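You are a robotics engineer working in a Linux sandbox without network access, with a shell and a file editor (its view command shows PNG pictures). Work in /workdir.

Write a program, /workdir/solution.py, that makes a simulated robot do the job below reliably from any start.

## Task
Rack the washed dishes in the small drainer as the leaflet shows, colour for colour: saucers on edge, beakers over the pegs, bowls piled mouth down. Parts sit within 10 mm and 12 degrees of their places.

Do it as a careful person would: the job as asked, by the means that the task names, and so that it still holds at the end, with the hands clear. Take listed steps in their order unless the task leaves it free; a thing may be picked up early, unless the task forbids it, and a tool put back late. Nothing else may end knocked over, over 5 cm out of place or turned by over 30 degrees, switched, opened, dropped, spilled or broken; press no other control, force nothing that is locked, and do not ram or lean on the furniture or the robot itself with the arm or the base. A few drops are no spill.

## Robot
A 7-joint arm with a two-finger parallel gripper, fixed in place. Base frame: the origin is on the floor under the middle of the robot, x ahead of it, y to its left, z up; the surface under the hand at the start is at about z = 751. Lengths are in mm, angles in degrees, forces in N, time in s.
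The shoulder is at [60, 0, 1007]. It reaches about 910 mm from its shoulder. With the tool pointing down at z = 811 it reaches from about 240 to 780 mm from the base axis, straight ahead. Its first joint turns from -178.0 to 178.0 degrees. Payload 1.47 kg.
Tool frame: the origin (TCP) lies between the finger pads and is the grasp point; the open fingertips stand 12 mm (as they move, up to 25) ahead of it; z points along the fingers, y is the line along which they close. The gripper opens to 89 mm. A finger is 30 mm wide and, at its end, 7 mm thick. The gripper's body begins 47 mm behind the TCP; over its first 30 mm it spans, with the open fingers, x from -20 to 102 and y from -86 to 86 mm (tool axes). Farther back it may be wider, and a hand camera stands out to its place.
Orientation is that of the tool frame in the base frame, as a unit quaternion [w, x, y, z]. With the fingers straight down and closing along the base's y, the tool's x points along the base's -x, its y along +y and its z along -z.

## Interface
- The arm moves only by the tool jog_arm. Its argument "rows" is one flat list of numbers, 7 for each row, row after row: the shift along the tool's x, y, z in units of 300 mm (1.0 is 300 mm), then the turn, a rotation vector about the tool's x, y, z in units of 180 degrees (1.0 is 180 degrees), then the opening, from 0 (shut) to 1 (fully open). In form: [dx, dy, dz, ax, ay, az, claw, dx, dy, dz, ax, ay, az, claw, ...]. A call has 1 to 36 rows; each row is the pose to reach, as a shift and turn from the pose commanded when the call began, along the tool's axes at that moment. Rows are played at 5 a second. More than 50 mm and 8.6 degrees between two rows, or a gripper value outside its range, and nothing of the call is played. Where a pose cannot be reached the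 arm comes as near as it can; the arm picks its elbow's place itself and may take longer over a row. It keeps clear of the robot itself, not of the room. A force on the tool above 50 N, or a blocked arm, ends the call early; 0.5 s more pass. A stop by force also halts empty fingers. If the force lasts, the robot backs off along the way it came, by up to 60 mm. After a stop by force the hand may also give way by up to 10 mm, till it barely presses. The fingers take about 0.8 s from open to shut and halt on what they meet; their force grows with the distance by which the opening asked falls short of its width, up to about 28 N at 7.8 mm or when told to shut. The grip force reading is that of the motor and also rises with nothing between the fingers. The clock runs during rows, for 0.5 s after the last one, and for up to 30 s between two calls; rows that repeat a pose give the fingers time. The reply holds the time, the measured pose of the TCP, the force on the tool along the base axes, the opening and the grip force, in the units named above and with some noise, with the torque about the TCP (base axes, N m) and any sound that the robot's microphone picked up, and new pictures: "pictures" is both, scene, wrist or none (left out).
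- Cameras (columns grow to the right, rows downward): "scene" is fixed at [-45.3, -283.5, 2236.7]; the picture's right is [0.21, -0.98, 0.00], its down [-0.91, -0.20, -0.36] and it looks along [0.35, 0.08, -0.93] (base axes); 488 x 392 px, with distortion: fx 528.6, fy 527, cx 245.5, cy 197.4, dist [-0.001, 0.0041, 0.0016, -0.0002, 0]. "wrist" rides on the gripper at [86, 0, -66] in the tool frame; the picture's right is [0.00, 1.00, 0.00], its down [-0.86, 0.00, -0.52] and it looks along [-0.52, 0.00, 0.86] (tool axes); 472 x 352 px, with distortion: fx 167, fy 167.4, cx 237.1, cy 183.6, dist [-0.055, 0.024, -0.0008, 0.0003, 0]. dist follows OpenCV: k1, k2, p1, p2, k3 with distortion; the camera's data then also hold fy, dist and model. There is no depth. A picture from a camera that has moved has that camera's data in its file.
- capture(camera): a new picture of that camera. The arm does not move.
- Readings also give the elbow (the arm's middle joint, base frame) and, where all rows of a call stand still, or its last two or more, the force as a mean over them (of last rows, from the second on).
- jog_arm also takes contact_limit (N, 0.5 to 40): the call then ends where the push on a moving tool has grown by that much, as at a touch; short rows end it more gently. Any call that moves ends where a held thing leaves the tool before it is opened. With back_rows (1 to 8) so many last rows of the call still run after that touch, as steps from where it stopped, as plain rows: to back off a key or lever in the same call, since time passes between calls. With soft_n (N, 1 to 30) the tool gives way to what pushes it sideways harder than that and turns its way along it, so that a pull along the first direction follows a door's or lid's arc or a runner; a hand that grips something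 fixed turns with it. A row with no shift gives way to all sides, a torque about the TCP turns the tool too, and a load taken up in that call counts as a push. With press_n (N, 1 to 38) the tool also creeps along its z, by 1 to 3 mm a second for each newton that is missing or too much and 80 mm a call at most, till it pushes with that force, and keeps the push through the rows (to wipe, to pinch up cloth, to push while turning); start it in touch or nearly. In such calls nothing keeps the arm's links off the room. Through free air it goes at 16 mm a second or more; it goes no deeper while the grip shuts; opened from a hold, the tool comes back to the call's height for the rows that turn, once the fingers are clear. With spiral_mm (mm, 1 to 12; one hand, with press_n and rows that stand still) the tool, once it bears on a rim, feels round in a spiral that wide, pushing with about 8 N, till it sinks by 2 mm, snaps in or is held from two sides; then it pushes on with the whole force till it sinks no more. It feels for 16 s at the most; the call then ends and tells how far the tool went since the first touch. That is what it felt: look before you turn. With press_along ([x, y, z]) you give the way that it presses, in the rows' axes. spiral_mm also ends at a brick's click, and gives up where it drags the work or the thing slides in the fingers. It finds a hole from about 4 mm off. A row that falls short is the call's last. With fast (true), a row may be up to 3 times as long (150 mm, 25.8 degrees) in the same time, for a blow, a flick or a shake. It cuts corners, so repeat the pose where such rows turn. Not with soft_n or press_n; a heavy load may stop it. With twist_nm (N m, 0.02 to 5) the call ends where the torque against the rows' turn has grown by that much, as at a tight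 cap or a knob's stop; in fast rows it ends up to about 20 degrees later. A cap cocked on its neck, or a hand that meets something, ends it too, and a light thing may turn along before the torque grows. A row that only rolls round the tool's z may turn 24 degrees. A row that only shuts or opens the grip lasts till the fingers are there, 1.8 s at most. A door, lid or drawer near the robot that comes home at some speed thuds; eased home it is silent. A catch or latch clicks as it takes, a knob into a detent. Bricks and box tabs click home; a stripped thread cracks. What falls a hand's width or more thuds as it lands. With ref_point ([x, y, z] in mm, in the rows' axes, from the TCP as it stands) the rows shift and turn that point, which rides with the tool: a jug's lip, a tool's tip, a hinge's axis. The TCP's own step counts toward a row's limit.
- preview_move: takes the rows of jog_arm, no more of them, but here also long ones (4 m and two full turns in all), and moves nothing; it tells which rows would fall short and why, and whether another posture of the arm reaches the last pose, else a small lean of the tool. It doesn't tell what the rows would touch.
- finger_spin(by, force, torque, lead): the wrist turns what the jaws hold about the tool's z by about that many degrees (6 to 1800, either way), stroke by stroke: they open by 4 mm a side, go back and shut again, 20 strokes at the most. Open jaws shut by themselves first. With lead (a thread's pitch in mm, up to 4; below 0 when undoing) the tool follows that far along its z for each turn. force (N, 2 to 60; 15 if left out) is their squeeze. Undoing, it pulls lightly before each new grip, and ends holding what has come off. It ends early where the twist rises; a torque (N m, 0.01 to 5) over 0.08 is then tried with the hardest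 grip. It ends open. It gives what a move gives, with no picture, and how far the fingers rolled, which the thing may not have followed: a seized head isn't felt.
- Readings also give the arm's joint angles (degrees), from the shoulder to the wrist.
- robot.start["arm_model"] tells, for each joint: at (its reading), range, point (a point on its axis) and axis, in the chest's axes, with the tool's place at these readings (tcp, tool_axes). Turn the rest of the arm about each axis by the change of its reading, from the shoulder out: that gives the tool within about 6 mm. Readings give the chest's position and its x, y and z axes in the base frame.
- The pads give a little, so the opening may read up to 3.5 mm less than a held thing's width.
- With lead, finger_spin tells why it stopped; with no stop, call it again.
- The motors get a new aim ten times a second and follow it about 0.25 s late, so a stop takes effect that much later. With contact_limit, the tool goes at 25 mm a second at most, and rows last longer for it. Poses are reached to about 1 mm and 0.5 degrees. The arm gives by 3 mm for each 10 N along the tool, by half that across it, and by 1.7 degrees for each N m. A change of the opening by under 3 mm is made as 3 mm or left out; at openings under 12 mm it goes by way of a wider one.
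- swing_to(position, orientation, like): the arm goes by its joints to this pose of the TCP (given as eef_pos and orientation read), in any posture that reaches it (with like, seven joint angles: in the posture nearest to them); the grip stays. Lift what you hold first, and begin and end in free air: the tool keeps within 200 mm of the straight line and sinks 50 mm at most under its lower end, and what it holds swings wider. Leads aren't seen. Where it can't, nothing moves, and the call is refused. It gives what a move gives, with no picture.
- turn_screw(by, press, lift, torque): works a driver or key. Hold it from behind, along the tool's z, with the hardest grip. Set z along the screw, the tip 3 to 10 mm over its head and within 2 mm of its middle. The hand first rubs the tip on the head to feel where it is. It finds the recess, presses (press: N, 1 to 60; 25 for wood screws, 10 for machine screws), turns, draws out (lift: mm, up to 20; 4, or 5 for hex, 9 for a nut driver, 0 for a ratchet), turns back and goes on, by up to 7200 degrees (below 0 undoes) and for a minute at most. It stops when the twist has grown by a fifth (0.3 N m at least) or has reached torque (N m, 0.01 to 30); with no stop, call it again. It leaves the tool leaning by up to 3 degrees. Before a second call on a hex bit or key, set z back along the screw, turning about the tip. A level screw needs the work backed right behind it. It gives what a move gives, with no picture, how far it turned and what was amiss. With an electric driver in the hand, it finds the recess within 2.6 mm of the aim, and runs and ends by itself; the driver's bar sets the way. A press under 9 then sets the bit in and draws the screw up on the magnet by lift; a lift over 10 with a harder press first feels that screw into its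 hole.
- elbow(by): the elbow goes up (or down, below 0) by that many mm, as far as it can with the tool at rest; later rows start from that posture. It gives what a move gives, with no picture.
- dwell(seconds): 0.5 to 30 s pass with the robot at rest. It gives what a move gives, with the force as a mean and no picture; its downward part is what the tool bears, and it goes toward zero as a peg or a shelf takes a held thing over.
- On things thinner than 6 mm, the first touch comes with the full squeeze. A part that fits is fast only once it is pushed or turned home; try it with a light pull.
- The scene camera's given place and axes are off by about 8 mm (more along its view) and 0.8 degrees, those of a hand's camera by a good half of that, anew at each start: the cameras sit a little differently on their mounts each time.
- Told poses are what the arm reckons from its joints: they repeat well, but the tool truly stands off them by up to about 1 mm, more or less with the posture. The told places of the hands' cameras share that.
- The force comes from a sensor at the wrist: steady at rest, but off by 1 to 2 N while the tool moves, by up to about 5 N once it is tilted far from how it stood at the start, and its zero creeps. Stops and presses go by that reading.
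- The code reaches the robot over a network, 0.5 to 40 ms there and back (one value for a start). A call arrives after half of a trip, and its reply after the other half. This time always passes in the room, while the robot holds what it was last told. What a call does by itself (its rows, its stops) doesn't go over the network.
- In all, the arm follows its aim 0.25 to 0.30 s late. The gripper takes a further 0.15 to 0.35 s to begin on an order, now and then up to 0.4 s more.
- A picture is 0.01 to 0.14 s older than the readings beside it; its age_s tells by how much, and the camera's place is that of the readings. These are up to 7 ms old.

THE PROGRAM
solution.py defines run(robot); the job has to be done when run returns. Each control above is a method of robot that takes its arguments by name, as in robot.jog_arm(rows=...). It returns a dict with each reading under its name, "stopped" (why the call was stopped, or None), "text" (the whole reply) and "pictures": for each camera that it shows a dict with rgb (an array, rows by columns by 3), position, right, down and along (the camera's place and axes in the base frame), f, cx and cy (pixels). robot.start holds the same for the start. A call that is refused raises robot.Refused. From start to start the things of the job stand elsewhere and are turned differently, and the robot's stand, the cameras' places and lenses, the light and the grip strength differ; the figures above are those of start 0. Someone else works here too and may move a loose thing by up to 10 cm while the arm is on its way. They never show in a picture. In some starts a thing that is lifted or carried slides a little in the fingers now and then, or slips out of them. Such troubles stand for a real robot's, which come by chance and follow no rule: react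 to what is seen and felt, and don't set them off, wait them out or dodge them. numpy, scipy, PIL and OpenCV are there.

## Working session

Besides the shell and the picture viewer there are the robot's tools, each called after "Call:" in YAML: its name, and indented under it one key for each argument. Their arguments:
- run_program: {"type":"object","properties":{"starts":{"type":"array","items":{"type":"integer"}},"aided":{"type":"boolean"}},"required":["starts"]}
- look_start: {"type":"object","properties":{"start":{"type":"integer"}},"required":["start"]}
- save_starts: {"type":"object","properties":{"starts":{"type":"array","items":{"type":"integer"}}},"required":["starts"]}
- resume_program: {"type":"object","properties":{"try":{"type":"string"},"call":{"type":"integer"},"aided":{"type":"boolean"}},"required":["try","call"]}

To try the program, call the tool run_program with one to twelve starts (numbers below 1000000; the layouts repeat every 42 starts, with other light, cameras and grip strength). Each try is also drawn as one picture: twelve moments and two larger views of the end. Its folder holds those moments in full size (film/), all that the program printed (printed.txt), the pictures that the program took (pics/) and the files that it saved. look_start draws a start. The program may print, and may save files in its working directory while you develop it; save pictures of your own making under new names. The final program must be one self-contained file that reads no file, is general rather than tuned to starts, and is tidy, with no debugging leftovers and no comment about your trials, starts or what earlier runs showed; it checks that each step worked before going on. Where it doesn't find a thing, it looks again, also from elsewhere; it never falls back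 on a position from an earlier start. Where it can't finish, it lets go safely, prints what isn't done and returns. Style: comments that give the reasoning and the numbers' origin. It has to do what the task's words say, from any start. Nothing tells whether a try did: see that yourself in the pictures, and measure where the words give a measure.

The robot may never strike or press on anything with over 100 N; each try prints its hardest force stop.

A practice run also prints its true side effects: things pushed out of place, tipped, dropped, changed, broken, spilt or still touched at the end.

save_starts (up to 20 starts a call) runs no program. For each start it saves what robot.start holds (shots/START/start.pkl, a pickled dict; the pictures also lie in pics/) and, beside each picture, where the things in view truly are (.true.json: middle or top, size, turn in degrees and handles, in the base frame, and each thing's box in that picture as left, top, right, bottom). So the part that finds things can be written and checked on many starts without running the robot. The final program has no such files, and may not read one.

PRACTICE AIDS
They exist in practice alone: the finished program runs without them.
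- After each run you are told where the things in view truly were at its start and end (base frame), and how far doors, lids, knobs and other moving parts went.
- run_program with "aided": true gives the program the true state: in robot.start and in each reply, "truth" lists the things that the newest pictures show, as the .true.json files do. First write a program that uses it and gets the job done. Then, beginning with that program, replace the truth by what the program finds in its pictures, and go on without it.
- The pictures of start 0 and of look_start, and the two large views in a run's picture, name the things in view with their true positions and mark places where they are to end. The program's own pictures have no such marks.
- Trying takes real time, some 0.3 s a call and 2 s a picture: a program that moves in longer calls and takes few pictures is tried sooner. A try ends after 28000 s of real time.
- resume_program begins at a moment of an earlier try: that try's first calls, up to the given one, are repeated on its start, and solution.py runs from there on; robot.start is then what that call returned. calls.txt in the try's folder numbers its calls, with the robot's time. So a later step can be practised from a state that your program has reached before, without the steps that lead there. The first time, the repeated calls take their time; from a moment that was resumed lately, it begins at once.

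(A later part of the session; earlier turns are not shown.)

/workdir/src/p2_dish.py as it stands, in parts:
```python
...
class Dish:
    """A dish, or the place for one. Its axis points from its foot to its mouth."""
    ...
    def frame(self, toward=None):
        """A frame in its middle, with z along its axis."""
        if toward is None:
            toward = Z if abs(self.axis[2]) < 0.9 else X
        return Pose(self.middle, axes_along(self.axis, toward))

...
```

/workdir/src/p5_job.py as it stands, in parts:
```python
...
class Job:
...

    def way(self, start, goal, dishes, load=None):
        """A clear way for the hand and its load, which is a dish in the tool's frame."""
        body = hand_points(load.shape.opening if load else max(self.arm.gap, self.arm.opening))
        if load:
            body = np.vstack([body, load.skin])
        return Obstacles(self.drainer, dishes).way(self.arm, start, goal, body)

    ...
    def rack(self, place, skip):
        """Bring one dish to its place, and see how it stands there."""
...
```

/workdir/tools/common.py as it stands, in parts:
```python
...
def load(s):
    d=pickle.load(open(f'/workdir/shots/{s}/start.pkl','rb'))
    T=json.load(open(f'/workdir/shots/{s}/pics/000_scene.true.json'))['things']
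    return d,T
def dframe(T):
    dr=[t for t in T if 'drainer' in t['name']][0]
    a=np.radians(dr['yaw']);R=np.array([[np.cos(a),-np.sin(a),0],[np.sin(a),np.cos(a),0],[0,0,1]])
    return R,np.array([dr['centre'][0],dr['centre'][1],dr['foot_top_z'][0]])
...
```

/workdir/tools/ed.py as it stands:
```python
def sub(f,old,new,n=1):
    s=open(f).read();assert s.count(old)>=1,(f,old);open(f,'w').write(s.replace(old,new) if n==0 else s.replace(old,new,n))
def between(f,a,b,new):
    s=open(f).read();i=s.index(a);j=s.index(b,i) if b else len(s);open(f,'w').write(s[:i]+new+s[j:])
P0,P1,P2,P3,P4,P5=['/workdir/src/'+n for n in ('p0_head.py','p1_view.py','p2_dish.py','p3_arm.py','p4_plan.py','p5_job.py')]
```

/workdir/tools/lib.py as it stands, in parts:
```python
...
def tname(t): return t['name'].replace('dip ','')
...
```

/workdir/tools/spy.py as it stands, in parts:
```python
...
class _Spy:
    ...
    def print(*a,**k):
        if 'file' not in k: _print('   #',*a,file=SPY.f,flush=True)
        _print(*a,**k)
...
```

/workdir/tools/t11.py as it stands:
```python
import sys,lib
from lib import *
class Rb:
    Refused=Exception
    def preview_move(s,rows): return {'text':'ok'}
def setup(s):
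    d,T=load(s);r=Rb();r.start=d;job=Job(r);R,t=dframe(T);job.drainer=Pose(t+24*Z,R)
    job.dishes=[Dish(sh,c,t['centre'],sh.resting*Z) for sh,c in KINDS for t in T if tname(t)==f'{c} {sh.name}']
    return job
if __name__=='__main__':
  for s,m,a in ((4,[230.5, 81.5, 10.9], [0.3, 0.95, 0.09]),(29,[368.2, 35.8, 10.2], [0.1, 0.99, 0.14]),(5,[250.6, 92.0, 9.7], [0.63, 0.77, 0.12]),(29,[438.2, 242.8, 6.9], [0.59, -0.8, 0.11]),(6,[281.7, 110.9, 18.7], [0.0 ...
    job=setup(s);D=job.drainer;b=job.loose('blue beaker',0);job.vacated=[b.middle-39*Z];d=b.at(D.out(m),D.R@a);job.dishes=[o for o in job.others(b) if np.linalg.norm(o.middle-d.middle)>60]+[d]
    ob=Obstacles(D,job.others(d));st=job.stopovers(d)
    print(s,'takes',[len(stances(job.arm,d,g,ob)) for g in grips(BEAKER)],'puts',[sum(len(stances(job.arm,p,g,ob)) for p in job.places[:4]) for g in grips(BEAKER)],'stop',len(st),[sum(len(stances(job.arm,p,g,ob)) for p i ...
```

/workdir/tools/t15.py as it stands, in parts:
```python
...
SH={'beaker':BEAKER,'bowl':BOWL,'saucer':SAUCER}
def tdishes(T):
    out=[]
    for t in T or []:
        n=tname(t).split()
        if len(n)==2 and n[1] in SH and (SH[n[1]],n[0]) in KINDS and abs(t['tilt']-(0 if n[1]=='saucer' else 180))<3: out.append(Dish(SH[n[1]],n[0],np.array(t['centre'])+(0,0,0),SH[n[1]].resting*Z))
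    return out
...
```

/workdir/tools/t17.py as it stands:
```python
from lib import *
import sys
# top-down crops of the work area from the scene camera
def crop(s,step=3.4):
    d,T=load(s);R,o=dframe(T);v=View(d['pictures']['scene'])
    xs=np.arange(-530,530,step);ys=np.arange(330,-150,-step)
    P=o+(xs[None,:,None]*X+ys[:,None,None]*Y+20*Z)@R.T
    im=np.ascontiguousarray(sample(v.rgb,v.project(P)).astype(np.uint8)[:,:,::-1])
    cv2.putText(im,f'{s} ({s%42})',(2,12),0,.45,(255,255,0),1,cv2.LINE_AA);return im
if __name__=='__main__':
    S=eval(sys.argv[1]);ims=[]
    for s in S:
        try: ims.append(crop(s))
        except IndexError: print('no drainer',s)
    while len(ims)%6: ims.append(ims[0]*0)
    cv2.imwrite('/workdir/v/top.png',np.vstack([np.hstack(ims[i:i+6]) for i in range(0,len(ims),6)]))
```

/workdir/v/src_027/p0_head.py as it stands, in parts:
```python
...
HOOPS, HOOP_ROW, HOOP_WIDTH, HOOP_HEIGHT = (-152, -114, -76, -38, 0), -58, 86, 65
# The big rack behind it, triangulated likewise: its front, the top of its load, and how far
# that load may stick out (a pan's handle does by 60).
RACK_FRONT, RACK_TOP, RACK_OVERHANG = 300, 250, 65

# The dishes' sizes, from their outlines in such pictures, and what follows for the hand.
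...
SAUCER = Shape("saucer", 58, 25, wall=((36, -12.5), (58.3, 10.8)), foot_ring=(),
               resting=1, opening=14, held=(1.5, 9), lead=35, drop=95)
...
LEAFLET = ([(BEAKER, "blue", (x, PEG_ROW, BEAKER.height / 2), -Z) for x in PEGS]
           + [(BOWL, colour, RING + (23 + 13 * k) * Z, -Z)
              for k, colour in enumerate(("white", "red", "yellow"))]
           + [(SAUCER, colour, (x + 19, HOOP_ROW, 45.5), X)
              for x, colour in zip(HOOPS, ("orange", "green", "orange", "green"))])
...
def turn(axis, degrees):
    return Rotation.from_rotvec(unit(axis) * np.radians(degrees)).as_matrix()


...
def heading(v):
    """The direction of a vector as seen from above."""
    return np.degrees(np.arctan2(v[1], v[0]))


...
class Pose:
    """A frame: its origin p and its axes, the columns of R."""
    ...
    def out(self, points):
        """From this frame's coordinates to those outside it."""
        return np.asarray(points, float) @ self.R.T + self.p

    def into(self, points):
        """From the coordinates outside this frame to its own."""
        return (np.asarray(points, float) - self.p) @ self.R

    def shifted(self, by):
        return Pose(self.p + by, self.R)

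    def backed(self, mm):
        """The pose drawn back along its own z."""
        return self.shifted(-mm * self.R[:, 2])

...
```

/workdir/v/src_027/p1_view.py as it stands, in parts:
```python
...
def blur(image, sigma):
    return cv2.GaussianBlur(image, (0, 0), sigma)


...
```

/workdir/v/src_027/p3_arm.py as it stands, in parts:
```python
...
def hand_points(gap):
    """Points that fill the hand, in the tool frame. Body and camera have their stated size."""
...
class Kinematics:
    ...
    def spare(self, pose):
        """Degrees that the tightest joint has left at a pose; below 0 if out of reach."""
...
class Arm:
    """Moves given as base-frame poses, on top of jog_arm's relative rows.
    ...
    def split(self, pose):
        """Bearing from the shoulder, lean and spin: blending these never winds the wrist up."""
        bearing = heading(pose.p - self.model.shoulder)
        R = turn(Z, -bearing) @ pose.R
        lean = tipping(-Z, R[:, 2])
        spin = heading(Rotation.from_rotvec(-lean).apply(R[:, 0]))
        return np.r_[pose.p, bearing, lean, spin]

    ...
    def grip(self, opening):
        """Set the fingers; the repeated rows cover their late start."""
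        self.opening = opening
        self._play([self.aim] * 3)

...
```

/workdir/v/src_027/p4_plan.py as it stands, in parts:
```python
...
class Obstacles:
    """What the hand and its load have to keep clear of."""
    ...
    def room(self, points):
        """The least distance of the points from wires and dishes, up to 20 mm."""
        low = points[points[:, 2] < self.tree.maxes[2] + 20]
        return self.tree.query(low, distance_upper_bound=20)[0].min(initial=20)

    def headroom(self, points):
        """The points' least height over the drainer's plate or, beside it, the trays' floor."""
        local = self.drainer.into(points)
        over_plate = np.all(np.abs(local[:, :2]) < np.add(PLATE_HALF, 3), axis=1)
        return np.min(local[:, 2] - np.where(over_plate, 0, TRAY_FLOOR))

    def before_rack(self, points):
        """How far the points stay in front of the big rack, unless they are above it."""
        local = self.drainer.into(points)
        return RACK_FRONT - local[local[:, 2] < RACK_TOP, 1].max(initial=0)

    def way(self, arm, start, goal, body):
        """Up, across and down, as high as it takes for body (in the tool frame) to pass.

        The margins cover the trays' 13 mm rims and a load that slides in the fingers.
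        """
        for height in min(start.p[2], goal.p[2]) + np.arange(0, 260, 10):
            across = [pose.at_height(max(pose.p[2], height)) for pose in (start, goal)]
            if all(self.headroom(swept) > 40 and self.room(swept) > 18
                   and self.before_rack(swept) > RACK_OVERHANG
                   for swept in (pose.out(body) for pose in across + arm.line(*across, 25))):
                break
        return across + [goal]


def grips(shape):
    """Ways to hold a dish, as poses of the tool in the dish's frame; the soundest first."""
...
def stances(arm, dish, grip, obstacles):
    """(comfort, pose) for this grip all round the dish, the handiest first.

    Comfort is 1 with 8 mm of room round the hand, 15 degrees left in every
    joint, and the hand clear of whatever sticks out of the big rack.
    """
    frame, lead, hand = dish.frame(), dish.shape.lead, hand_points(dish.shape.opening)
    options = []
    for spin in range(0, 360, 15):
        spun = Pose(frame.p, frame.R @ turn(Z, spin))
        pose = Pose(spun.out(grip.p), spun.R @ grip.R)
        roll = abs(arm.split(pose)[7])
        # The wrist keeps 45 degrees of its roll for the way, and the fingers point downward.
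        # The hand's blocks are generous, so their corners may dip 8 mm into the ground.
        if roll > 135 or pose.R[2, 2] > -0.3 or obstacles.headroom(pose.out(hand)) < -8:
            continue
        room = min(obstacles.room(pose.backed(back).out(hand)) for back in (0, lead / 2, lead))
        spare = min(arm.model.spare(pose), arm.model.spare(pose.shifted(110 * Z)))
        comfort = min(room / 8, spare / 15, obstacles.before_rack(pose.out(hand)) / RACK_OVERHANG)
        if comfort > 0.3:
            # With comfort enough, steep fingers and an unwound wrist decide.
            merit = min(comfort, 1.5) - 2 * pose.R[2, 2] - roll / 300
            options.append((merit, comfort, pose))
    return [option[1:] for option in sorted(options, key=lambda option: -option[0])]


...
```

```bash
cd /workdir/tools && cat t13.py | head -30; cat > t23.py <<'EOF'
from t15 import *
class R: 
    def __init__(s,st): s.start=st
for s in (36,37,38):
    d,T=load(s);Rm,o=dframe(T);D=Pose(o+24*Z,Rm);arm=Arm(R(d));ds=tdishes(T)
    dish=max(ds,key=lambda d:D.into(d.middle)[1]);tr=[t for t in T if 'grey tray' in t['name']]
    print(s,D.into(dish.middle).round(),'shoulder',D.into(arm.model.shoulder).round(),[(D.into(t['centre']).round(),t['size'],t['yaw']-heading(Rm[:,0])) for t in tr])
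    oth=[e for e in ds if e is not dish and e.name=='green saucer'][-1:]+[Dish(sh,c,D.out(m),D.R@a) for sh,c,m,a in LEAFLET[:9]]
    ob=Obstacles(D,oth);grip=grips(SAUCER)[0];frame=dish.frame();hand=hand_points(14)
    for spin in range(0,360,30):
        spun=Pose(frame.p,frame.R@turn(Z,spin));pose=Pose(spun.out(grip.p),spun.R@grip.R);L=D.into(pose.out(hand))
        if s==36 or spin%60==0: print('  from',round(heading((pose.p-dish.middle)@D.R)),'roll',round(arm.split(pose)[7]),'room',round(min(ob.room(pose.backed(b).out(hand)) for b in (0,17,35))),'spare',round(arm.model.spare(pose)),round(arm.model.spare(pose.shifted(110*Z))),'rack',round(ob.before_rack(pose.out(hand))),L[np.argmax(L[:,1])].round())
EOF
python t23.py
```

```text
# plan the whole job offline on the saved layouts; print each plan's comfort, roll and lean
from t11 import *
for s in map(int,sys.argv[1:]):
    job=setup(s);D=job.drainer;arm=job.arm;o=[]
    if len(job.dishes)<11: print(s,'only',len(job.dishes));
    for k in range(11):
        n=job.next_place([0]*11)
        if n is None: break
        place=job.places[n]
        try: d=job.loose(place.name,0)
        except Setback: job.dishes.append(place);o.append('-');continue
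        arm.aim=job.over(d.middle,15)
        pl=job.plan(d,[p for p in job.places if p.shape is BEAKER and not job.filled(p)] if d.shape is BEAKER else [place])
        if pl is None: o.append('NONE');job.dishes=job.others(d)+[place];continue
        take,put,place=pl;ob=Obstacles(D,job.others(d));H=hand_points(d.shape.opening)
        o.append(f"{ob.room(take.out(H)):.0f}|{min(arm.model.spare(take),arm.model.spare(take.shifted(110*Z))):.0f}|{ob.before_rack(take.out(H)):.0f}|r{arm.split(take)[7]:.0f}|l{angle_between(take.R[:,2],-Z):.0f}" if d.shape is not BOWL else 'b')
        job.dishes=job.others(d)+[place]
    print(s,' '.join(o),flush=True)
36 [-218.  238.  -12.] shoulder [ -89. -352.  242.] []
  from 78 roll -112 room 20 spare -90 -90 rack -206 [-207.  506.  155.]
  from 108 roll -85 room 20 spare -90 -90 rack -204 [-257.  504.  155.]
  from 138 roll -57 room 20 spare -90 -90 rack -148 [-385.  448.  155.]
  from 168 roll -29 room 20 spare -90 -90 rack -77 [-368.  377.   47.]
  from -162 roll 0 room 20 spare 59 59 rack -17 [-303.  317.   74.]
  from -132 roll 31 room 20 spare 68 66 rack 36 [-332.  264.   74.]
  from -102 roll 63 room 3 spare 57 51 rack 91 [-240.  209.   -3.]
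  from -72 roll 96 room 1 spare 41 39 rack 88 [-194.  212.   -3.]
  from -42 roll 129 room 0 spare 39 16 rack 73 [-184.  227.   -3.]
  from -12 roll 161 room 12 spare 34 23 rack 38 [-115.  262.  123.]
  from 18 roll -169 room 20 spare 36 30 rack -62 [ 20. 362. 155.]
  from 48 roll -140 room 20 spare -90 -90 rack -165 [-74. 465. 155.]
37 [-225.  230.  -11.] shoulder [  47. -399.  224.] []
  from 58 roll -141 room 20 spare -90 -90 rack -179 [-123.  479.  156.]
  from 118 roll -86 room 20 spare -90 -90 rack -185 [-310.  485.  156.]
  from 178 roll -30 room 20 spare -90 -90 rack -41 [-397.  341.   48.]
  from -122 roll 30 room 11 spare 69 70 rack 63 [-341.  237.   75.]
  from -62 roll 95 room 1 spare 57 -90 rack 91 [-197.  209.   -2.]
  from -2 roll 159 room 20 spare 22 13 rack 28 [-128.  272.  124.]
38 [-220.  235.  -12.] shoulder [  27. -428.  230.] [(array([-330.,   36.,  -18.]), [280.0, 300.0, 13.0], np.float64(7.105427357601002e-15))]
  from 59 roll -138 room 20 spare -90 -90 rack -185 [-122.  485.  155.]
  from 119 roll -82 room 20 spare -90 -90 rack -188 [-309.  488.  155.]
  from 179 roll -26 room 20 spare -90 -90 rack -43 [-393.  343.   47.]
  from -121 roll 35 room 10 spare 66 68 rack 61 [-336.  239.   74.]
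  from -61 roll 99 room 1 spare 65 4 rack 86 [-191.  214.   -3.]
  from -1 roll 163 room 20 spare 20 12 rack 22 [-123.  278.  123.]
```

```bash
cd /workdir/tools && cat > t24.py <<'EOF'
from t15 import *
from collections import defaultdict
A=defaultdict(list)
for f in glob.glob('/workdir/shots/*'):
    s=int(os.path.basename(f));d,T=load(s);Rm,o=dframe(T);D=Pose(o+24*Z,Rm)
    T=T+json.load(open(f+'/pics/000_wrist.true.json'))['things']
    for t in T:
        if tname(t).split()[-1] not in SH and 'size' in t: A[t['name']].append([*D.into(t['centre']),*t['size'],(t['yaw']-heading(Rm[:,0])+180)%360-180])
for n,a in A.items():
    a=np.array(a);print(n,len(a),a[:,:3].min(0).round(),a[:,:3].max(0).round(),np.median(a[:,3:6],0),a[:,6].min().round(),a[:,6].max().round())
EOF
python t24.py; cat t11.py | head -30
```

```text
small steel drainer 180 [ 0.  0. 20.] [ 0.  0. 21.] [350. 212.  89.] 0.0 0.0
grey tray 84 [-333.   31.  -18.] [-327.   57.  -17.] [280. 300.  13.] -2.0 1.0
cream tray 78 [334.  23. -18.] [361.  43. -17.] [280. 320.  13.] -4.0 4.0
green plate 2 [311. 472. 132.] [311. 472. 132.] [214. 214.  35.] 92.0 92.0
small white plate 2 [296. 472. 117.] [296. 472. 117.] [174. 174.  34.] 94.0 94.0
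fork 2 [-690.  -23.  -13.] [-690.  -23.  -13.] [195.  25.  22.] 8.0 8.0
import sys,lib
from lib import *
class Rb:
    Refused=Exception
    def preview_move(s,rows): return {'text':'ok'}
def setup(s):
    d,T=load(s);r=Rb();r.start=d;job=Job(r);R,t=dframe(T);job.drainer=Pose(t+24*Z,R)
    job.dishes=[Dish(sh,c,t['centre'],sh.resting*Z) for sh,c in KINDS for t in T if tname(t)==f'{c} {sh.name}']
    return job
if __name__=='__main__':
  for s,m,a in ((4,[230.5, 81.5, 10.9], [0.3, 0.95, 0.09]),(29,[368.2, 35.8, 10.2], [0.1, 0.99, 0.14]),(5,[250.6, 92.0, 9.7], [0.63, 0.77, 0.12]),(29,[438.2, 242.8, 6.9], [0.59, -0.8, 0.11]),(6,[281.7, 110.9, 18.7], [0.05, 0.03, 1.0])):
    job=setup(s);D=job.drainer;b=job.loose('blue beaker',0);job.vacated=[b.middle-39*Z];d=b.at(D.out(m),D.R@a);job.dishes=[o for o in job.others(b) if np.linalg.norm(o.middle-d.middle)>60]+[d]
    ob=Obstacles(D,job.others(d));st=job.stopovers(d)
    print(s,'takes',[len(stances(job.arm,d,g,ob)) for g in grips(BEAKER)],'puts',[sum(len(stances(job.arm,p,g,ob)) for p in job.places[:4]) for g in grips(BEAKER)],'stop',len(st),[sum(len(stances(job.arm,p,g,ob)) for p in st[:4]) for g in grips(BEAKER)])
```

View /workdir/shots/36/pics/000_scene.png

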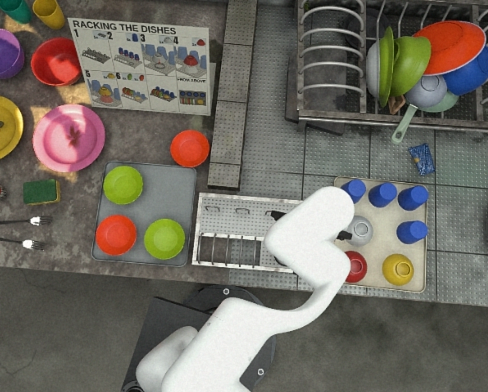

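```bash
cd /workdir/tools && python - <<'EOF'
from ed import *
sub(P0,'''# The big rack behind it, triangulated likewise: its front, the top of its load, and how far
# that load may stick out (a pan's handle does by 60).
RACK_FRONT, RACK_TOP, RACK_OVERHANG = 300, 250, 65
''','''# The big rack behind its ring half, triangulated likewise: its front, the top of its load, and
# how far that load may stick out (a pan's handle does by 60). The leaflet stands beside it.
RACK_FRONT, RACK_TOP, RACK_OVERHANG, LEAFLET_FRONT = 300, 250, 65, 345
''')
between(P4,'''    def before_rack(''','''    def way(''','''    def leeway(self, points):
        """How well the points keep before or above big rack and leaflet: 0 touches, 1 is ample."""
        x, y, z = self.drainer.into(points).T
        leeway = np.where(x > 0, (RACK_FRONT - y) / RACK_OVERHANG, (LEAFLET_FRONT - y) / 18)
        return leeway[z < RACK_TOP].min(initial=np.inf)

''')
sub(P4,'''            if all(self.headroom(swept) > 40 and self.room(swept) > 18
                   and self.before_rack(swept) > RACK_OVERHANG
''','''            if all(self.headroom(swept) > 40 and self.room(swept) > 18 and self.leeway(swept) > 1
''')
sub(P4,"obstacles.before_rack(pose.out(hand)) / RACK_OVERHANG)","obstacles.leeway(pose.out(hand)))")
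sub(P4,"joint, and the hand clear of whatever sticks out of the big rack.","joint, and ample leeway at the back.")
EOF
sed -i 's/ob.before_rack(\([a-z]*.out([a-zA-Z]*)\))/min(99,10*ob.leeway(\1))/' t13.py t23.py; python t13.py 36 37 38; grep -E "^10[0-9] " ../runs/032_start1029/trace.txt | cut -c1-400; grep -A3 "hover" ../runs/032_start1003/trace.txt | tail -19 | cut -c1-150 | head -4
```

```text
36 20|59|12|r-51|l0 20|37|13|r-45|l0 20|38|24|r-3|l0 20|25|13|r-24|l10 b b b 20|59|15|r-0|l44 11|22|99|r26|l44 20|60|99|r-5|l44 20|64|99|r-7|l44
37 20|68|13|r-55|l0 20|54|12|r-48|l0 20|61|21|r-5|l0 20|30|15|r-131|l0 b b b 19|51|43|r15|l44 20|43|99|r26|l44 20|26|99|r1|l44 20|50|99|r11|l44
38 20|52|11|r-54|l0 20|37|11|r-46|l0 20|54|22|r-5|l0 20|34|13|r-40|l10 b b b 20|50|42|r19|l44 20|42|99|r32|l44 20|37|99|r6|l44 20|52|99|r16|l44
100 capture wrist
101 preview_move every row is in reach
102 jog_a 11 t 158.0 [786.5, 44.1, 868.6] F [-0.4, 0.1, -0.6] gap 76.3 0.0 J [-6, 54, 16, 55, -9, 62, -23] 
103 capture wrist
104 jog_a 3 t 160.8 [795.2, 48.6, 819.8] F [-0.1, 0.3, -0.6] gap 76.3 0.0 J [-5, 59, 15, 53, -10, 58, -23] 
105 jog_a 3 t 162.5 [795.0, 48.7, 819.5] F [-0.3, 0.3, -0.4] gap 58.0 28.1 J [-5, 59, 15, 53, -10, 58, -23] 
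106 jog_a 21 t 164.3 [793.0, 48.0, 961.2] F [-0.2, 0.0, -0.7] gap 58.0 27.3 J [0, 64, 14, 20, -9, 86, -25]  out of reach, approached as far as the arm can: row 6 (row 6: the arm is stretched; short by 10.0 mm and 0.0 degrees)
107 jog_a 3 t 165.4 [793.0, 48.0, 960.6] F [-0.2, 0.3, -0.7] gap 58.0 27.6 J [0, 64, 14, 20, -9, 86, -25] 
108 jog_a 7 t 167.4 [794.6, 48.9, 899.0] F [0.0, 0.3, -0.4] gap 58.0 27.8 J [-2, 56, 10, 46, -4, 69, -25] 
109 jog_a 3 t 171.5 [794.4, 49.2, 819.5] F [-0.5, 0.1, 0.0] gap 58.0 28.3 J [-2, 59, 10, 54, -4, 58, -25] stopped in row 3: TOUCH
   . hover [1.2 1.  0. ] 0.86 0.82
221 jog_a 3 t 315.9 [396.5, 533.6, 781.3] F [0.0, 1.7, 0.4] gap 14.0 0.0 J [63, 35, -5, 108, -98, 17, 32] stopped in row 3: TOUCH
222 jog_a 3 t 317.7 [396.5, 534.1, 784.5] F [-1.0, -0.2, 5.2] gap 4.8 26.2 J [63, 34, -5, 108, -98, 17, 32] 
223 jog_a 36 t 325.5 [260.9, 315.9, 972.2] F [-0.6, -1.3, 1.1] gap 4.8 26.4 J [51, -21, -16, 146, 47, 62, -23] 
```

```bash
cd /workdir/tools && python - <<'EOF'
from ed import *
sub(P4,'''            if all(self.headroom(swept) > 40 and self.room(swept) > 18 and self.leeway(swept) > 1
''','''            if all(self.headroom(swept) > 40 and self.room(swept) > 18 and self.leeway(swept) > 0.9
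''')
EOF
cd .. && awk 'length>100' src/*.py; cat src/p*.py tools/spy.py > solution.py
```

```text
(no output)
```

Call:
run_program:
  starts: [36,1002,1003,1004,78,1000,1028,1016]
  aided: true

```text
start 36: the program ran to its end; ended at 417 s after 287 calls; force stops 0; side effects: none; picture: runs/033_start36/film.png
truly, at the start (base frame, mm): small steel drainer middle [423.0, -14.0, 785.0], turned -78.0 degrees; orange saucer middle [300.0, 369.0, 757.0], turned -78.0 degrees; green saucer middle [330.0, 232.0, 757.0], turned -38.0 degrees; orange saucer middle [610.0, 249.0, 753.0], turned -178.0 degrees; green saucer middle [445.0, 400.0, 757.0], turned 42.0 degrees; blue beaker middle [620.0, -251.0, 784.0], turned -79.0 degrees; blue beaker middle [636.0, -337.0, 784.0], turned -54.0 degrees; blue beaker middle [653.0, -424.0, 784.0], turned -29.0 degrees; blue beaker middle [555.0, -442.0, 784.0], turned -4.0 degrees; white dip bowl middle [517.0, -299.0, 768.0], turned -79.0 degrees; red dip bowl middle [411.0, -307.0, 768.0], turned -79.0 degrees; yellow dip bowl middle [442.0, -437.0, 768.0], turned -79.0 degrees; cream tray middle [528.0, -358.0, 747.0], turned -79.0 degrees
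truly, at the end (base frame, mm): small steel drainer middle [423.0, -14.0, 785.0], turned -78.0 degrees; orange saucer middle [353.0, 33.0, 809.0], turned -167.0 degrees; green saucer middle [345.0, 70.0, 809.0], turned -163.0 degrees; orange saucer middle [337.0, 107.0, 809.0], turned -168.0 degrees; green saucer middle [361.0, -5.0, 809.0], turned 12.0 degrees; blue beaker middle [450.0, 124.0, 804.0], turned 11.0 degrees; blue beaker middle [468.0, 41.0, 804.0], turned -13.0 degrees; blue beaker middle [505.0, -128.0, 804.0], turned 1.0 degrees; blue beaker middle [487.0, -44.0, 804.0], turned 11.0 degrees; white dip bowl middle [388.0, -115.0, 788.0], turned -66.0 degrees; red dip bowl middle [389.0, -115.0, 801.0], turned -49.0 degrees; yellow dip bowl middle [388.0, -117.0, 814.0], turned -49.0 degrees; grey tray middle [387.0, 316.0, 747.0], turned -78.0 degrees
All dishes are racked.

start 1002: the program ran to its end; ended at 440 s after 304 calls; force stops 0; side effects: none; picture: runs/033_start1002/film.png
truly, at the start (base frame, mm): small steel drainer middle [423.0, -14.0, 787.0], turned -78.0 degrees; orange saucer middle [300.0, 369.0, 759.0], turned -78.0 degrees; green saucer middle [330.0, 232.0, 759.0], turned -38.0 degrees; orange saucer middle [610.0, 248.0, 755.0], turned -178.0 degrees; green saucer middle [445.0, 400.0, 759.0], turned 42.0 degrees; blue beaker middle [620.0, -251.0, 786.0], turned -79.0 degrees; blue beaker middle [636.0, -337.0, 786.0], turned -54.0 degrees; blue beaker middle [653.0, -424.0, 786.0], turned -29.0 degrees; blue beaker middle [555.0, -442.0, 786.0], turned -4.0 degrees; white dip bowl middle [517.0, -299.0, 770.0], turned -79.0 degrees; red dip bowl middle [411.0, -307.0, 770.0], turned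 -79.0 degrees; yellow dip bowl middle [442.0, -437.0, 770.0], turned -79.0 degrees; cream tray middle [528.0, -358.0, 749.0], turned -79.0 degrees
truly, at the end (base frame, mm): small steel drainer middle [423.0, -14.0, 787.0], turned -78.0 degrees; orange saucer middle [353.0, 32.0, 811.0], turned -166.0 degrees; green saucer middle [345.0, 70.0, 811.0], turned -164.0 degrees; orange saucer middle [338.0, 107.0, 811.0], turned -172.0 degrees; green saucer middle [361.0, -5.0, 811.0], turned 12.0 degrees; blue beaker middle [449.0, 124.0, 806.0], turned 11.0 degrees; blue beaker middle [468.0, 40.0, 806.0], turned -9.0 degrees; blue beaker middle [505.0, -128.0, 806.0], turned 1.0 degrees; blue beaker middle [486.0, -43.0, 806.0], turned 11.0 degrees; white dip bowl middle [389.0, -116.0, 790.0], turned -65.0 degrees; red dip bowl middle [389.0, -115.0, 803.0], turned -49.0 degrees; yellow dip bowl middle [390.0, -115.0, 816.0], turned -49.0 degrees; grey tray middle [387.0, 316.0, 749.0], turned -78.0 degrees
Setback: the orange saucer doesn't show where it was
All dishes are racked.

start 1003: the program ran to its end; ended at 452 s after 309 calls; force stops 0; side effects: none; picture: runs/033_start1003/film.png
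truly, at the start (base frame, mm): small steel drainer middle [373.0, 251.0, 794.0], turned -58.0 degrees; orange saucer middle [125.0, 568.0, 766.0], turned -58.0 degrees; green saucer middle [201.0, 450.0, 766.0], turned -18.0 degrees; orange saucer middle [449.0, 564.0, 763.0], turned -92.0 degrees; green saucer middle [250.0, 647.0, 766.0], turned 62.0 degrees; blue beaker middle [628.0, 99.0, 793.0], turned -54.0 degrees; blue beaker middle [680.0, 28.0, 793.0], turned -29.0 degrees; blue beaker middle [732.0, -43.0, 793.0], turned -4.0 degrees; blue beaker middle [651.0, -102.0, 793.0], turned 21.0 degrees; white dip bowl middle [556.0, 12.0, 777.0], turned -54.0 degrees; red dip bowl middle [463.0, -41.0, 777.0], turned -54.0 degrees; yellow dip bowl middle [546.0, -146.0, 777.0], turned -54.0 degrees; cream tray middle [591.0, -37.0, 756.0], turned -54.0 degrees
truly, at the end (base frame, mm): small steel drainer middle [373.0, 251.0, 794.0], turned -58.0 degrees; orange saucer middle [292.0, 271.0, 818.0], turned -146.0 degrees; green saucer middle [271.0, 303.0, 818.0], turned -143.0 degrees; orange saucer middle [251.0, 335.0, 818.0], turned -149.0 degrees; green saucer middle [312.0, 239.0, 818.0], turned 31.0 degrees; blue beaker middle [349.0, 389.0, 813.0], turned 47.0 degrees; blue beaker middle [396.0, 317.0, 813.0], turned 91.0 degrees; blue beaker middle [489.0, 174.0, 813.0], turned 41.0 degrees; blue beaker middle [444.0, 246.0, 813.0], turned 36.0 degrees; white dip bowl middle [377.0, 145.0, 797.0], turned -24.0 degrees; red dip bowl middle [378.0, 145.0, 810.0], turned -40.0 degrees; yellow dip bowl middle [378.0, 145.0, 823.0], turned -9.0 degrees; grey tray middle [228.0, 550.0, 756.0], turned -57.0 degrees
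Setback: the fingers met something on their way to the orange saucer
All dishes are racked.

start 1004: the program ran to its end; ended at 462 s after 323 calls; force stops 0; side effects: none; picture: runs/033_start1004/film.png
truly, at the start (base frame, mm): small steel drainer middle [413.0, 244.0, 791.0], turned -59.0 degrees; orange saucer middle [175.0, 568.0, 763.0], turned -59.0 degrees; green saucer middle [246.0, 448.0, 763.0], turned -19.0 degrees; orange saucer middle [501.0, 553.0, 759.0], turned -156.0 degrees; green saucer middle [302.0, 644.0, 763.0], turned 61.0 degrees; blue beaker middle [681.0, 94.0, 790.0], turned -62.0 degrees; blue beaker middle [722.0, 16.0, 790.0], turned -37.0 degrees; blue beaker middle [763.0, -62.0, 790.0], turned -12.0 degrees; blue beaker middle [674.0, -108.0, 790.0], turned 13.0 degrees; white dip bowl middle [596.0, 18.0, 774.0], turned -62.0 degrees; red dip bowl middle [497.0, -21.0, 774.0], turned -62.0 degrees; yellow dip bowl middle [565.0, -136.0, 774.0], turned -62.0 degrees; cream tray middle [624.0, -35.0, 753.0], turned -62.0 degrees
truly, at the end (base frame, mm): small steel drainer middle [413.0, 244.0, 791.0], turned -59.0 degrees; orange saucer middle [332.0, 267.0, 815.0], turned -149.0 degrees; green saucer middle [313.0, 299.0, 815.0], turned -147.0 degrees; orange saucer middle [293.0, 331.0, 815.0], turned 45.0 degrees; green saucer middle [351.0, 233.0, 815.0], turned 29.0 degrees; blue beaker middle [395.0, 384.0, 810.0], turned 28.0 degrees; blue beaker middle [439.0, 310.0, 810.0], turned 83.0 degrees; blue beaker middle [527.0, 162.0, 810.0], turned 18.0 degrees; blue beaker middle [482.0, 236.0, 810.0], turned 28.0 degrees; white dip bowl middle [412.0, 137.0, 794.0], turned -46.0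 degrees; red dip bowl middle [413.0, 138.0, 807.0], turned -48.0 degrees; yellow dip bowl middle [413.0, 138.0, 820.0], turned -33.0 degrees; grey tray middle [278.0, 547.0, 753.0], turned -59.0 degrees; cream tray middle [624.0, -35.0, 753.0], turned -62.0 degrees
Setback: the red bowl doesn't show where it was
Setback: the fingers met something on their way to the orange saucer
All dishes are racked.

start 78: the program ran to its end; ended at 418 s after 287 calls; force stops 0; side effects: none; picture: runs/033_start78/film.png
truly, at the start (base frame, mm): small steel drainer middle [423.0, -14.0, 799.0], turned -78.0 degrees; orange saucer middle [300.0, 369.0, 771.0], turned -78.0 degrees; green saucer middle [330.0, 232.0, 771.0], turned -38.0 degrees; orange saucer middle [610.0, 249.0, 767.0], turned -178.0 degrees; green saucer middle [445.0, 400.0, 771.0], turned 42.0 degrees; blue beaker middle [620.0, -251.0, 797.0], turned -79.0 degrees; blue beaker middle [636.0, -337.0, 797.0], turned -54.0 degrees; blue beaker middle [653.0, -424.0, 797.0], turned -29.0 degrees; blue beaker middle [555.0, -442.0, 797.0], turned -4.0 degrees; white dip bowl middle [517.0, -299.0, 781.0], turned -79.0 degrees; red dip bowl middle [411.0, -307.0, 781.0], turned -79.0 degrees; yellow dip bowl middle [442.0, -437.0, 781.0], turned -79.0 degrees; grey tray middle [387.0, 316.0, 760.0], turned -78.0 degrees
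truly, at the end (base frame, mm): small steel drainer middle [423.0, -14.0, 799.0], turned -78.0 degrees; orange saucer middle [353.0, 33.0, 822.0], turned -167.0 degrees; green saucer middle [345.0, 70.0, 822.0], turned -163.0 degrees; orange saucer middle [337.0, 107.0, 822.0], turned -169.0 degrees; green saucer middle [361.0, -5.0, 822.0], turned 12.0 degrees; blue beaker middle [449.0, 123.0, 817.0], turned 5.0 degrees; blue beaker middle [468.0, 40.0, 817.0], turned -9.0 degrees; blue beaker middle [505.0, -128.0, 817.0], turned 1.0 degrees; blue beaker middle [487.0, -43.0, 817.0], turned 11.0 degrees; white dip bowl middle [389.0, -115.0, 801.0], turned -67.0 degrees; red dip bowl middle [390.0, -115.0, 814.0], turned -49.0 degrees; yellow dip bowl middle [389.0, -115.0, 827.0], turned -49.0 degrees; grey tray middle [387.0, 316.0, 760.0], turned -78.0 degrees
All dishes are racked.

start 1000: the program ran to its end; ended at 421 s after 281 calls; force stops 0; side effects: none; picture: runs/033_start1000/film.png
truly, at the start (base frame, mm): small steel drainer middle [379.0, 151.0, 789.0], turned -77.0 degrees; orange saucer middle [249.0, 531.0, 761.0], turned -77.0 degrees; green saucer middle [281.0, 395.0, 761.0], turned -37.0 degrees; orange saucer middle [425.0, 429.0, 761.0], turned 3.0 degrees; green saucer middle [394.0, 565.0, 761.0], turned 43.0 degrees; blue beaker middle [570.0, -85.0, 787.0], turned -77.0 degrees; blue beaker middle [590.0, -171.0, 787.0], turned -52.0 degrees; blue beaker middle [609.0, -257.0, 787.0], turned -27.0 degrees; blue beaker middle [511.0, -279.0, 787.0], turned -2.0 degrees; white dip bowl middle [469.0, -136.0, 771.0], turned -77.0 degrees; red dip bowl middle [363.0, -148.0, 771.0], turned -77.0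 degrees; yellow dip bowl middle [398.0, -277.0, 771.0], turned -77.0 degrees; cream tray middle [482.0, -195.0, 751.0], turned -77.0 degrees
truly, at the end (base frame, mm): small steel drainer middle [379.0, 151.0, 789.0], turned -77.0 degrees; orange saucer middle [309.0, 196.0, 812.0], turned -166.0 degrees; green saucer middle [300.0, 233.0, 812.0], turned -164.0 degrees; orange saucer middle [291.0, 270.0, 812.0], turned 8.0 degrees; green saucer middle [318.0, 159.0, 812.0], turned 12.0 degrees; blue beaker middle [402.0, 289.0, 807.0], turned 43.0 degrees; blue beaker middle [422.0, 206.0, 807.0], turned 67.0 degrees; blue beaker middle [462.0, 39.0, 807.0], turned 16.0 degrees; blue beaker middle [442.0, 121.0, 807.0], turned 73.0 degrees; white dip bowl middle [347.0, 49.0, 791.0], turned -47.0 degrees; red dip bowl middle [348.0, 48.0, 804.0], turned -34.0 degrees; yellow dip bowl middle [347.0, 49.0, 817.0], turned -92.0 degrees; grey tray middle [337.0, 480.0, 751.0], turned -77.0 degrees
All dishes are racked.

start 1028: the program ran to its end; ended at 450 s after 310 calls; force stops 0; side effects: none; picture: runs/033_start1028/film.png
truly, at the start (base frame, mm): small steel drainer middle [347.0, 357.0, 788.0], turned -40.0 degrees; orange saucer middle [29.0, 602.0, 760.0], turned -41.0 degrees; green saucer middle [135.0, 510.0, 760.0], turned -1.0 degrees; orange saucer middle [232.0, 623.0, 760.0], turned 39.0 degrees; green saucer middle [126.0, 714.0, 760.0], turned 79.0 degrees; blue beaker middle [628.0, 293.0, 787.0], turned -40.0 degrees; blue beaker middle [696.0, 236.0, 787.0], turned -15.0 degrees; blue beaker middle [763.0, 180.0, 787.0], turned 10.0 degrees; blue beaker middle [699.0, 103.0, 787.0], turned 35.0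 degrees; white dip bowl middle [579.0, 191.0, 771.0], turned -40.0 degrees; red dip bowl middle [502.0, 117.0, 771.0], turned -40.0 degrees; yellow dip bowl middle [608.0, 36.0, 771.0], turned -40.0 degrees
truly, at the end (base frame, mm): small steel drainer middle [347.0, 357.0, 788.0], turned -40.0 degrees; orange saucer middle [264.0, 351.0, 812.0], turned -131.0 degrees; green saucer middle [235.0, 375.0, 812.0], turned -126.0 degrees; orange saucer middle [206.0, 400.0, 812.0], turned 43.0 degrees; green saucer middle [293.0, 327.0, 812.0], turned 49.0 degrees; blue beaker middle [283.0, 482.0, 807.0], turned 49.0 degrees; blue beaker middle [350.0, 427.0, 807.0], turned 105.0 degrees; blue beaker middle [482.0, 318.0, 807.0], turned 25.0 degrees; blue beaker middle [415.0, 372.0, 807.0], turned 35.0 degrees; white dip bowl middle [383.0, 257.0, 791.0], turned -10.0 degrees; red dip bowl middle [383.0, 257.0, 804.0], turned -10.0 degrees; yellow dip bowl middle [383.0, 257.0, 817.0], turned 5.0 degrees; grey tray middle [130.0, 612.0, 750.0], turned -41.0 degrees; cream tray middle [625.0, 152.0, 750.0], turned -40.0 degrees
Setback: the green saucer doesn't show where it was
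All dishes are racked.

start 1016: the program ran to its end; ended at 451 s after 306 calls; force stops 0; side effects: none; picture: runs/033_start1016/film.png
truly, at the start (base frame, mm): small steel drainer middle [335.0, 405.0, 788.0], turned -33.0 degrees; orange saucer middle [-20.0, 593.0, 760.0], turned -33.0 degrees; green saucer middle [97.0, 516.0, 760.0], turned 7.0 degrees; orange saucer middle [178.0, 639.0, 760.0], turned 47.0 degrees; green saucer middle [61.0, 716.0, 760.0], turned 87.0 degrees; blue beaker middle [613.0, 384.0, 787.0], turned -33.0 degrees; blue beaker middle [687.0, 336.0, 787.0], turned -8.0 degrees; blue beaker middle [761.0, 288.0, 787.0], turned 17.0 degrees; blue beaker middle [706.0, 204.0, 787.0], turned 42.0 degrees; white dip bowl middle [577.0, 277.0, 771.0], turned -33.0 degrees; red dip bowl middle [509.0, 195.0, 771.0], turned -33.0 degrees; yellow dip bowl middle [624.0, 127.0, 771.0], turned -33.0 degrees; grey tray middle [79.0, 616.0, 750.0], turned -33.0 degrees
truly, at the end (base frame, mm): small steel drainer middle [335.0, 405.0, 788.0], turned -33.0 degrees; orange saucer middle [253.0, 391.0, 812.0], turned -124.0 degrees; green saucer middle [221.0, 411.0, 812.0], turned -119.0 degrees; orange saucer middle [190.0, 432.0, 812.0], turned 53.0 degrees; green saucer middle [285.0, 369.0, 812.0], turned 55.0 degrees; blue beaker middle [258.0, 522.0, 807.0], turned 72.0 degrees; blue beaker middle [330.0, 475.0, 807.0], turned 114.0 degrees; blue beaker middle [476.0, 381.0, 807.0], turned 37.0 degrees; blue beaker middle [401.0, 428.0, 807.0], turned 37.0 degrees; white dip bowl middle [382.0, 309.0, 791.0], turned -18.0 degrees; red dip bowl middle [382.0, 309.0, 804.0], turned -15.0 degrees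; yellow dip bowl middle [382.0, 309.0, 817.0], turned -4.0 degrees; grey tray middle [79.0, 616.0, 750.0], turned -33.0 degrees; cream tray middle [627.0, 244.0, 750.0], turned -33.0 degrees
Setback: stopped in row 5: the held thing left the tool; the commanded pose is now the measured one
All dishes are racked.
```

```bash
cd /workdir/tools && python rep.py 033 | cut -c1-150
```

```text
033_start78 2/0 1/0 1/0 0/0 1/0 1/0 1/0 4/1 4/2 4/1 4/1 | elbow 1128 swings 7 noway 0 t 417.9
033_start1000 1/0 1/0 1/0 1/0 0/0 1/0 0/0 4/3 4/2 4/3 4/3 | elbow 1082 swings 3 noway 0 t 420.6
     264 . hover [ 1.8 -1.2  0. ] 0.88 0.88
033_start36 0/0 1/0 1/0 0/0 2/0 1/0 2/0 4/2 4/2 4/1 3/2 | elbow 1125 swings 7 noway 0 t 416.6
033_start1002 0/0 0/0 1/0 0/0 1/0 0/0 1/0 4/2 4/2 3/2 3/2 | elbow 1124 swings 7 noway 0 t 440.2
     197 # Setback: the orange saucer doesn't show where it was
     203 . found orange saucer ([-253.5, 281.5, -10.5], [-0.01, -0.0, 1.0]) 1.0
033_start1004 0/0 0/0 0/0 1/0 1/0 1/0 1/0 3/2 3/2 4/1 3/2 | elbow 1129 swings 5 noway 0 t 462.2
     148 # Setback: the red bowl doesn't show where it was
     154 . found red bowl ([312.8, 24.0, 3.8], [0.0, -0.0, -1.0]) 0.95
     217 # Setback: the fingers met something on their way to the orange saucer
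033_start1016 0/0 0/0 1/0 3/0 0/0 0/0 0/0 4/2 4/2 4/1 3/2 | elbow 1111 swings 4 noway 0 t 451.0
     152 # Setback: stopped in row 5: the held thing left the tool; the commanded pose is now the measured one
     157 . found red bowl ([247.8, -85.4, 4.1], [0.0, -0.0, -1.0]) 0.94
     264 . hover [1.5 1.6 0. ] 0.86 0.82
033_start1028 1/0 1/0 1/0 1/0 1/0 1/0 1/0 3/3 3/3 3/3 3/2 | elbow 1123 swings 12 noway 0 t 450.4
     273 # Setback: the green saucer doesn't show where it was
     278 . found green saucer ([-362.4, 49.5, -7.8], [0.01, -0.02, 1.0]) 1.0
033_start1003 1/0 0/0 1/0 2/0 1/0 1/0 1/0 5/3 5/3 4/2 5/3 | elbow 1138 swings 10 noway 0 t 452.0
     201 . hover [2.3 0.  0. ] 0.86 0.76
     203 # Setback: the fingers met something on their way to the orange saucer
```

Call:
save_starts:
  starts: [1042,1043,1044,1045,1046,1047,1048,1049,1050,1051,1052,1053,1054,1055,1056,1057,1058,1059,1060,1061]

```text
shots/1042: start.pkl, pics/000_scene.true.json, pics/000_wrist.true.json
shots/1043: start.pkl, pics/000_scene.true.json, pics/000_wrist.true.json
shots/1044: start.pkl, pics/000_scene.true.json, pics/000_wrist.true.json
shots/1045: start.pkl, pics/000_scene.true.json, pics/000_wrist.true.json
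shots/1046: start.pkl, pics/000_scene.true.json, pics/000_wrist.true.json
shots/1047: start.pkl, pics/000_scene.true.json, pics/000_wrist.true.json
shots/1048: start.pkl, pics/000_scene.true.json, pics/000_wrist.true.json
shots/1049: start.pkl, pics/000_scene.true.json, pics/000_wrist.true.json
shots/1050: start.pkl, pics/000_scene.true.json, pics/000_wrist.true.json
shots/1051: start.pkl, pics/000_scene.true.json, pics/000_wrist.true.json
shots/1052: start.pkl, pics/000_scene.true.json, pics/000_wrist.true.json
shots/1053: start.pkl, pics/000_scene.true.json, pics/000_wrist.true.json
shots/1054: start.pkl, pics/000_scene.true.json, pics/000_wrist.true.json
shots/1055: start.pkl, pics/000_scene.true.json, pics/000_wrist.true.json
shots/1056: start.pkl, pics/000_scene.true.json, pics/000_wrist.true.json
shots/1057: start.pkl, pics/000_scene.true.json, pics/000_wrist.true.json
shots/1058: start.pkl, pics/000_scene.true.json, pics/000_wrist.true.json
shots/1059: start.pkl, pics/000_scene.true.json, pics/000_wrist.true.json
shots/1060: start.pkl, pics/000_scene.true.json, pics/000_wrist.true.json
shots/1061: start.pkl, pics/000_scene.true.json, pics/000_wrist.true.json
```

Call:
save_starts:
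  starts: [1062,1063,1064,1065,1066,1067,1068,1069,1070,1071,1072,1073,1074,1075,1076,1077,1078,1079,1080,1081]

```text
shots/1062: start.pkl, pics/000_scene.true.json, pics/000_wrist.true.json
shots/1063: start.pkl, pics/000_scene.true.json, pics/000_wrist.true.json
shots/1064: start.pkl, pics/000_scene.true.json, pics/000_wrist.true.json
shots/1065: start.pkl, pics/000_scene.true.json, pics/000_wrist.true.json
shots/1066: start.pkl, pics/000_scene.true.json, pics/000_wrist.true.json
shots/1067: start.pkl, pics/000_scene.true.json, pics/000_wrist.true.json
shots/1068: start.pkl, pics/000_scene.true.json, pics/000_wrist.true.json
shots/1069: start.pkl, pics/000_scene.true.json, pics/000_wrist.true.json
shots/1070: start.pkl, pics/000_scene.true.json, pics/000_wrist.true.json
shots/1071: start.pkl, pics/000_scene.true.json, pics/000_wrist.true.json
shots/1072: start.pkl, pics/000_scene.true.json, pics/000_wrist.true.json
shots/1073: start.pkl, pics/000_scene.true.json, pics/000_wrist.true.json
shots/1074: start.pkl, pics/000_scene.true.json, pics/000_wrist.true.json
shots/1075: start.pkl, pics/000_scene.true.json, pics/000_wrist.true.json
shots/1076: start.pkl, pics/000_scene.true.json, pics/000_wrist.true.json
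shots/1077: start.pkl, pics/000_scene.true.json, pics/000_wrist.true.json
shots/1078: start.pkl, pics/000_scene.true.json, pics/000_wrist.true.json
shots/1079: start.pkl, pics/000_scene.true.json, pics/000_wrist.true.json
shots/1080: start.pkl, pics/000_scene.true.json, pics/000_wrist.true.json
shots/1081: start.pkl, pics/000_scene.true.json, pics/000_wrist.true.json
```

Call:
save_starts:
  starts: [1082,1083,1084,1085,1086,1087,1088,1089,1090,1091,1092,1093,1094,1095,1096,1097,1098,1099,1100,1101]

```text
shots/1082: start.pkl, pics/000_scene.true.json, pics/000_wrist.true.json
shots/1083: start.pkl, pics/000_scene.true.json, pics/000_wrist.true.json
shots/1084: start.pkl, pics/000_scene.true.json, pics/000_wrist.true.json
shots/1085: start.pkl, pics/000_scene.true.json, pics/000_wrist.true.json
shots/1086: start.pkl, pics/000_scene.true.json, pics/000_wrist.true.json
shots/1087: start.pkl, pics/000_scene.true.json, pics/000_wrist.true.json
shots/1088: start.pkl, pics/000_scene.true.json, pics/000_wrist.true.json
shots/1089: start.pkl, pics/000_scene.true.json, pics/000_wrist.true.json
shots/1090: start.pkl, pics/000_scene.true.json, pics/000_wrist.true.json
shots/1091: start.pkl, pics/000_scene.true.json, pics/000_wrist.true.json
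shots/1092: start.pkl, pics/000_scene.true.json, pics/000_wrist.true.json
shots/1093: start.pkl, pics/000_scene.true.json, pics/000_wrist.true.json
shots/1094: start.pkl, pics/000_scene.true.json, pics/000_wrist.true.json
shots/1095: start.pkl, pics/000_scene.true.json, pics/000_wrist.true.json
shots/1096: start.pkl, pics/000_scene.true.json, pics/000_wrist.true.json
shots/1097: start.pkl, pics/000_scene.true.json, pics/000_wrist.true.json
shots/1098: start.pkl, pics/000_scene.true.json, pics/000_wrist.true.json
shots/1099: start.pkl, pics/000_scene.true.json, pics/000_wrist.true.json
shots/1100: start.pkl, pics/000_scene.true.json, pics/000_wrist.true.json
shots/1101: start.pkl, pics/000_scene.true.json, pics/000_wrist.true.json
```

```bash
cd /workdir/tools && python t17.py "list(range(1042,1102))" && python - <<'EOF'
from lib import *
R=[]
for s in range(1000,1102):
    d,T=load(s);w=d['pictures']['wrist']['rgb'].astype(np.float32);g=w.mean(2);sm=blur(w,.5).mean(2)/160+.1;r=blur(np.abs(sm-blur(sm,1.5))/sm,1)
    R.append((s,np.median(g),(w.min(2)>245).mean(),np.percentile(r,10),np.median(w[...,0]/(w[...,2]+1)),np.median(w[...,1]/(g+1))))
R=np.array(R)
for k,n in enumerate(('median','burnt','grain','r/b','g'),1):
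    o=R[np.argsort(R[:,k])];print(n,[(int(a),round(float(b),3)) for a,b in o[[0,1,2,-3,-2,-1]][:,[0,k]]])
EOF
```

```text
median [(1089, 62.333), (1005, 72.0), (1101, 73.0), (1052, 136.667), (1087, 142.333), (1092, 142.667)]
burnt [(1000, 0.0), (1005, 0.0), (1007, 0.0), (1090, 0.038), (1006, 0.046), (1052, 0.058)]
grain [(1088, 0.003), (1039, 0.003), (1032, 0.003), (1083, 0.009), (1050, 0.009), (1005, 0.01)]
r/b [(1032, 0.85), (1070, 0.867), (1059, 0.894), (1076, 1.322), (1014, 1.346), (1081, 1.351)]
g [(1062, 0.938), (1074, 0.947), (1100, 0.953), (1064, 1.041), (1065, 1.045), (1066, 1.055)]
```

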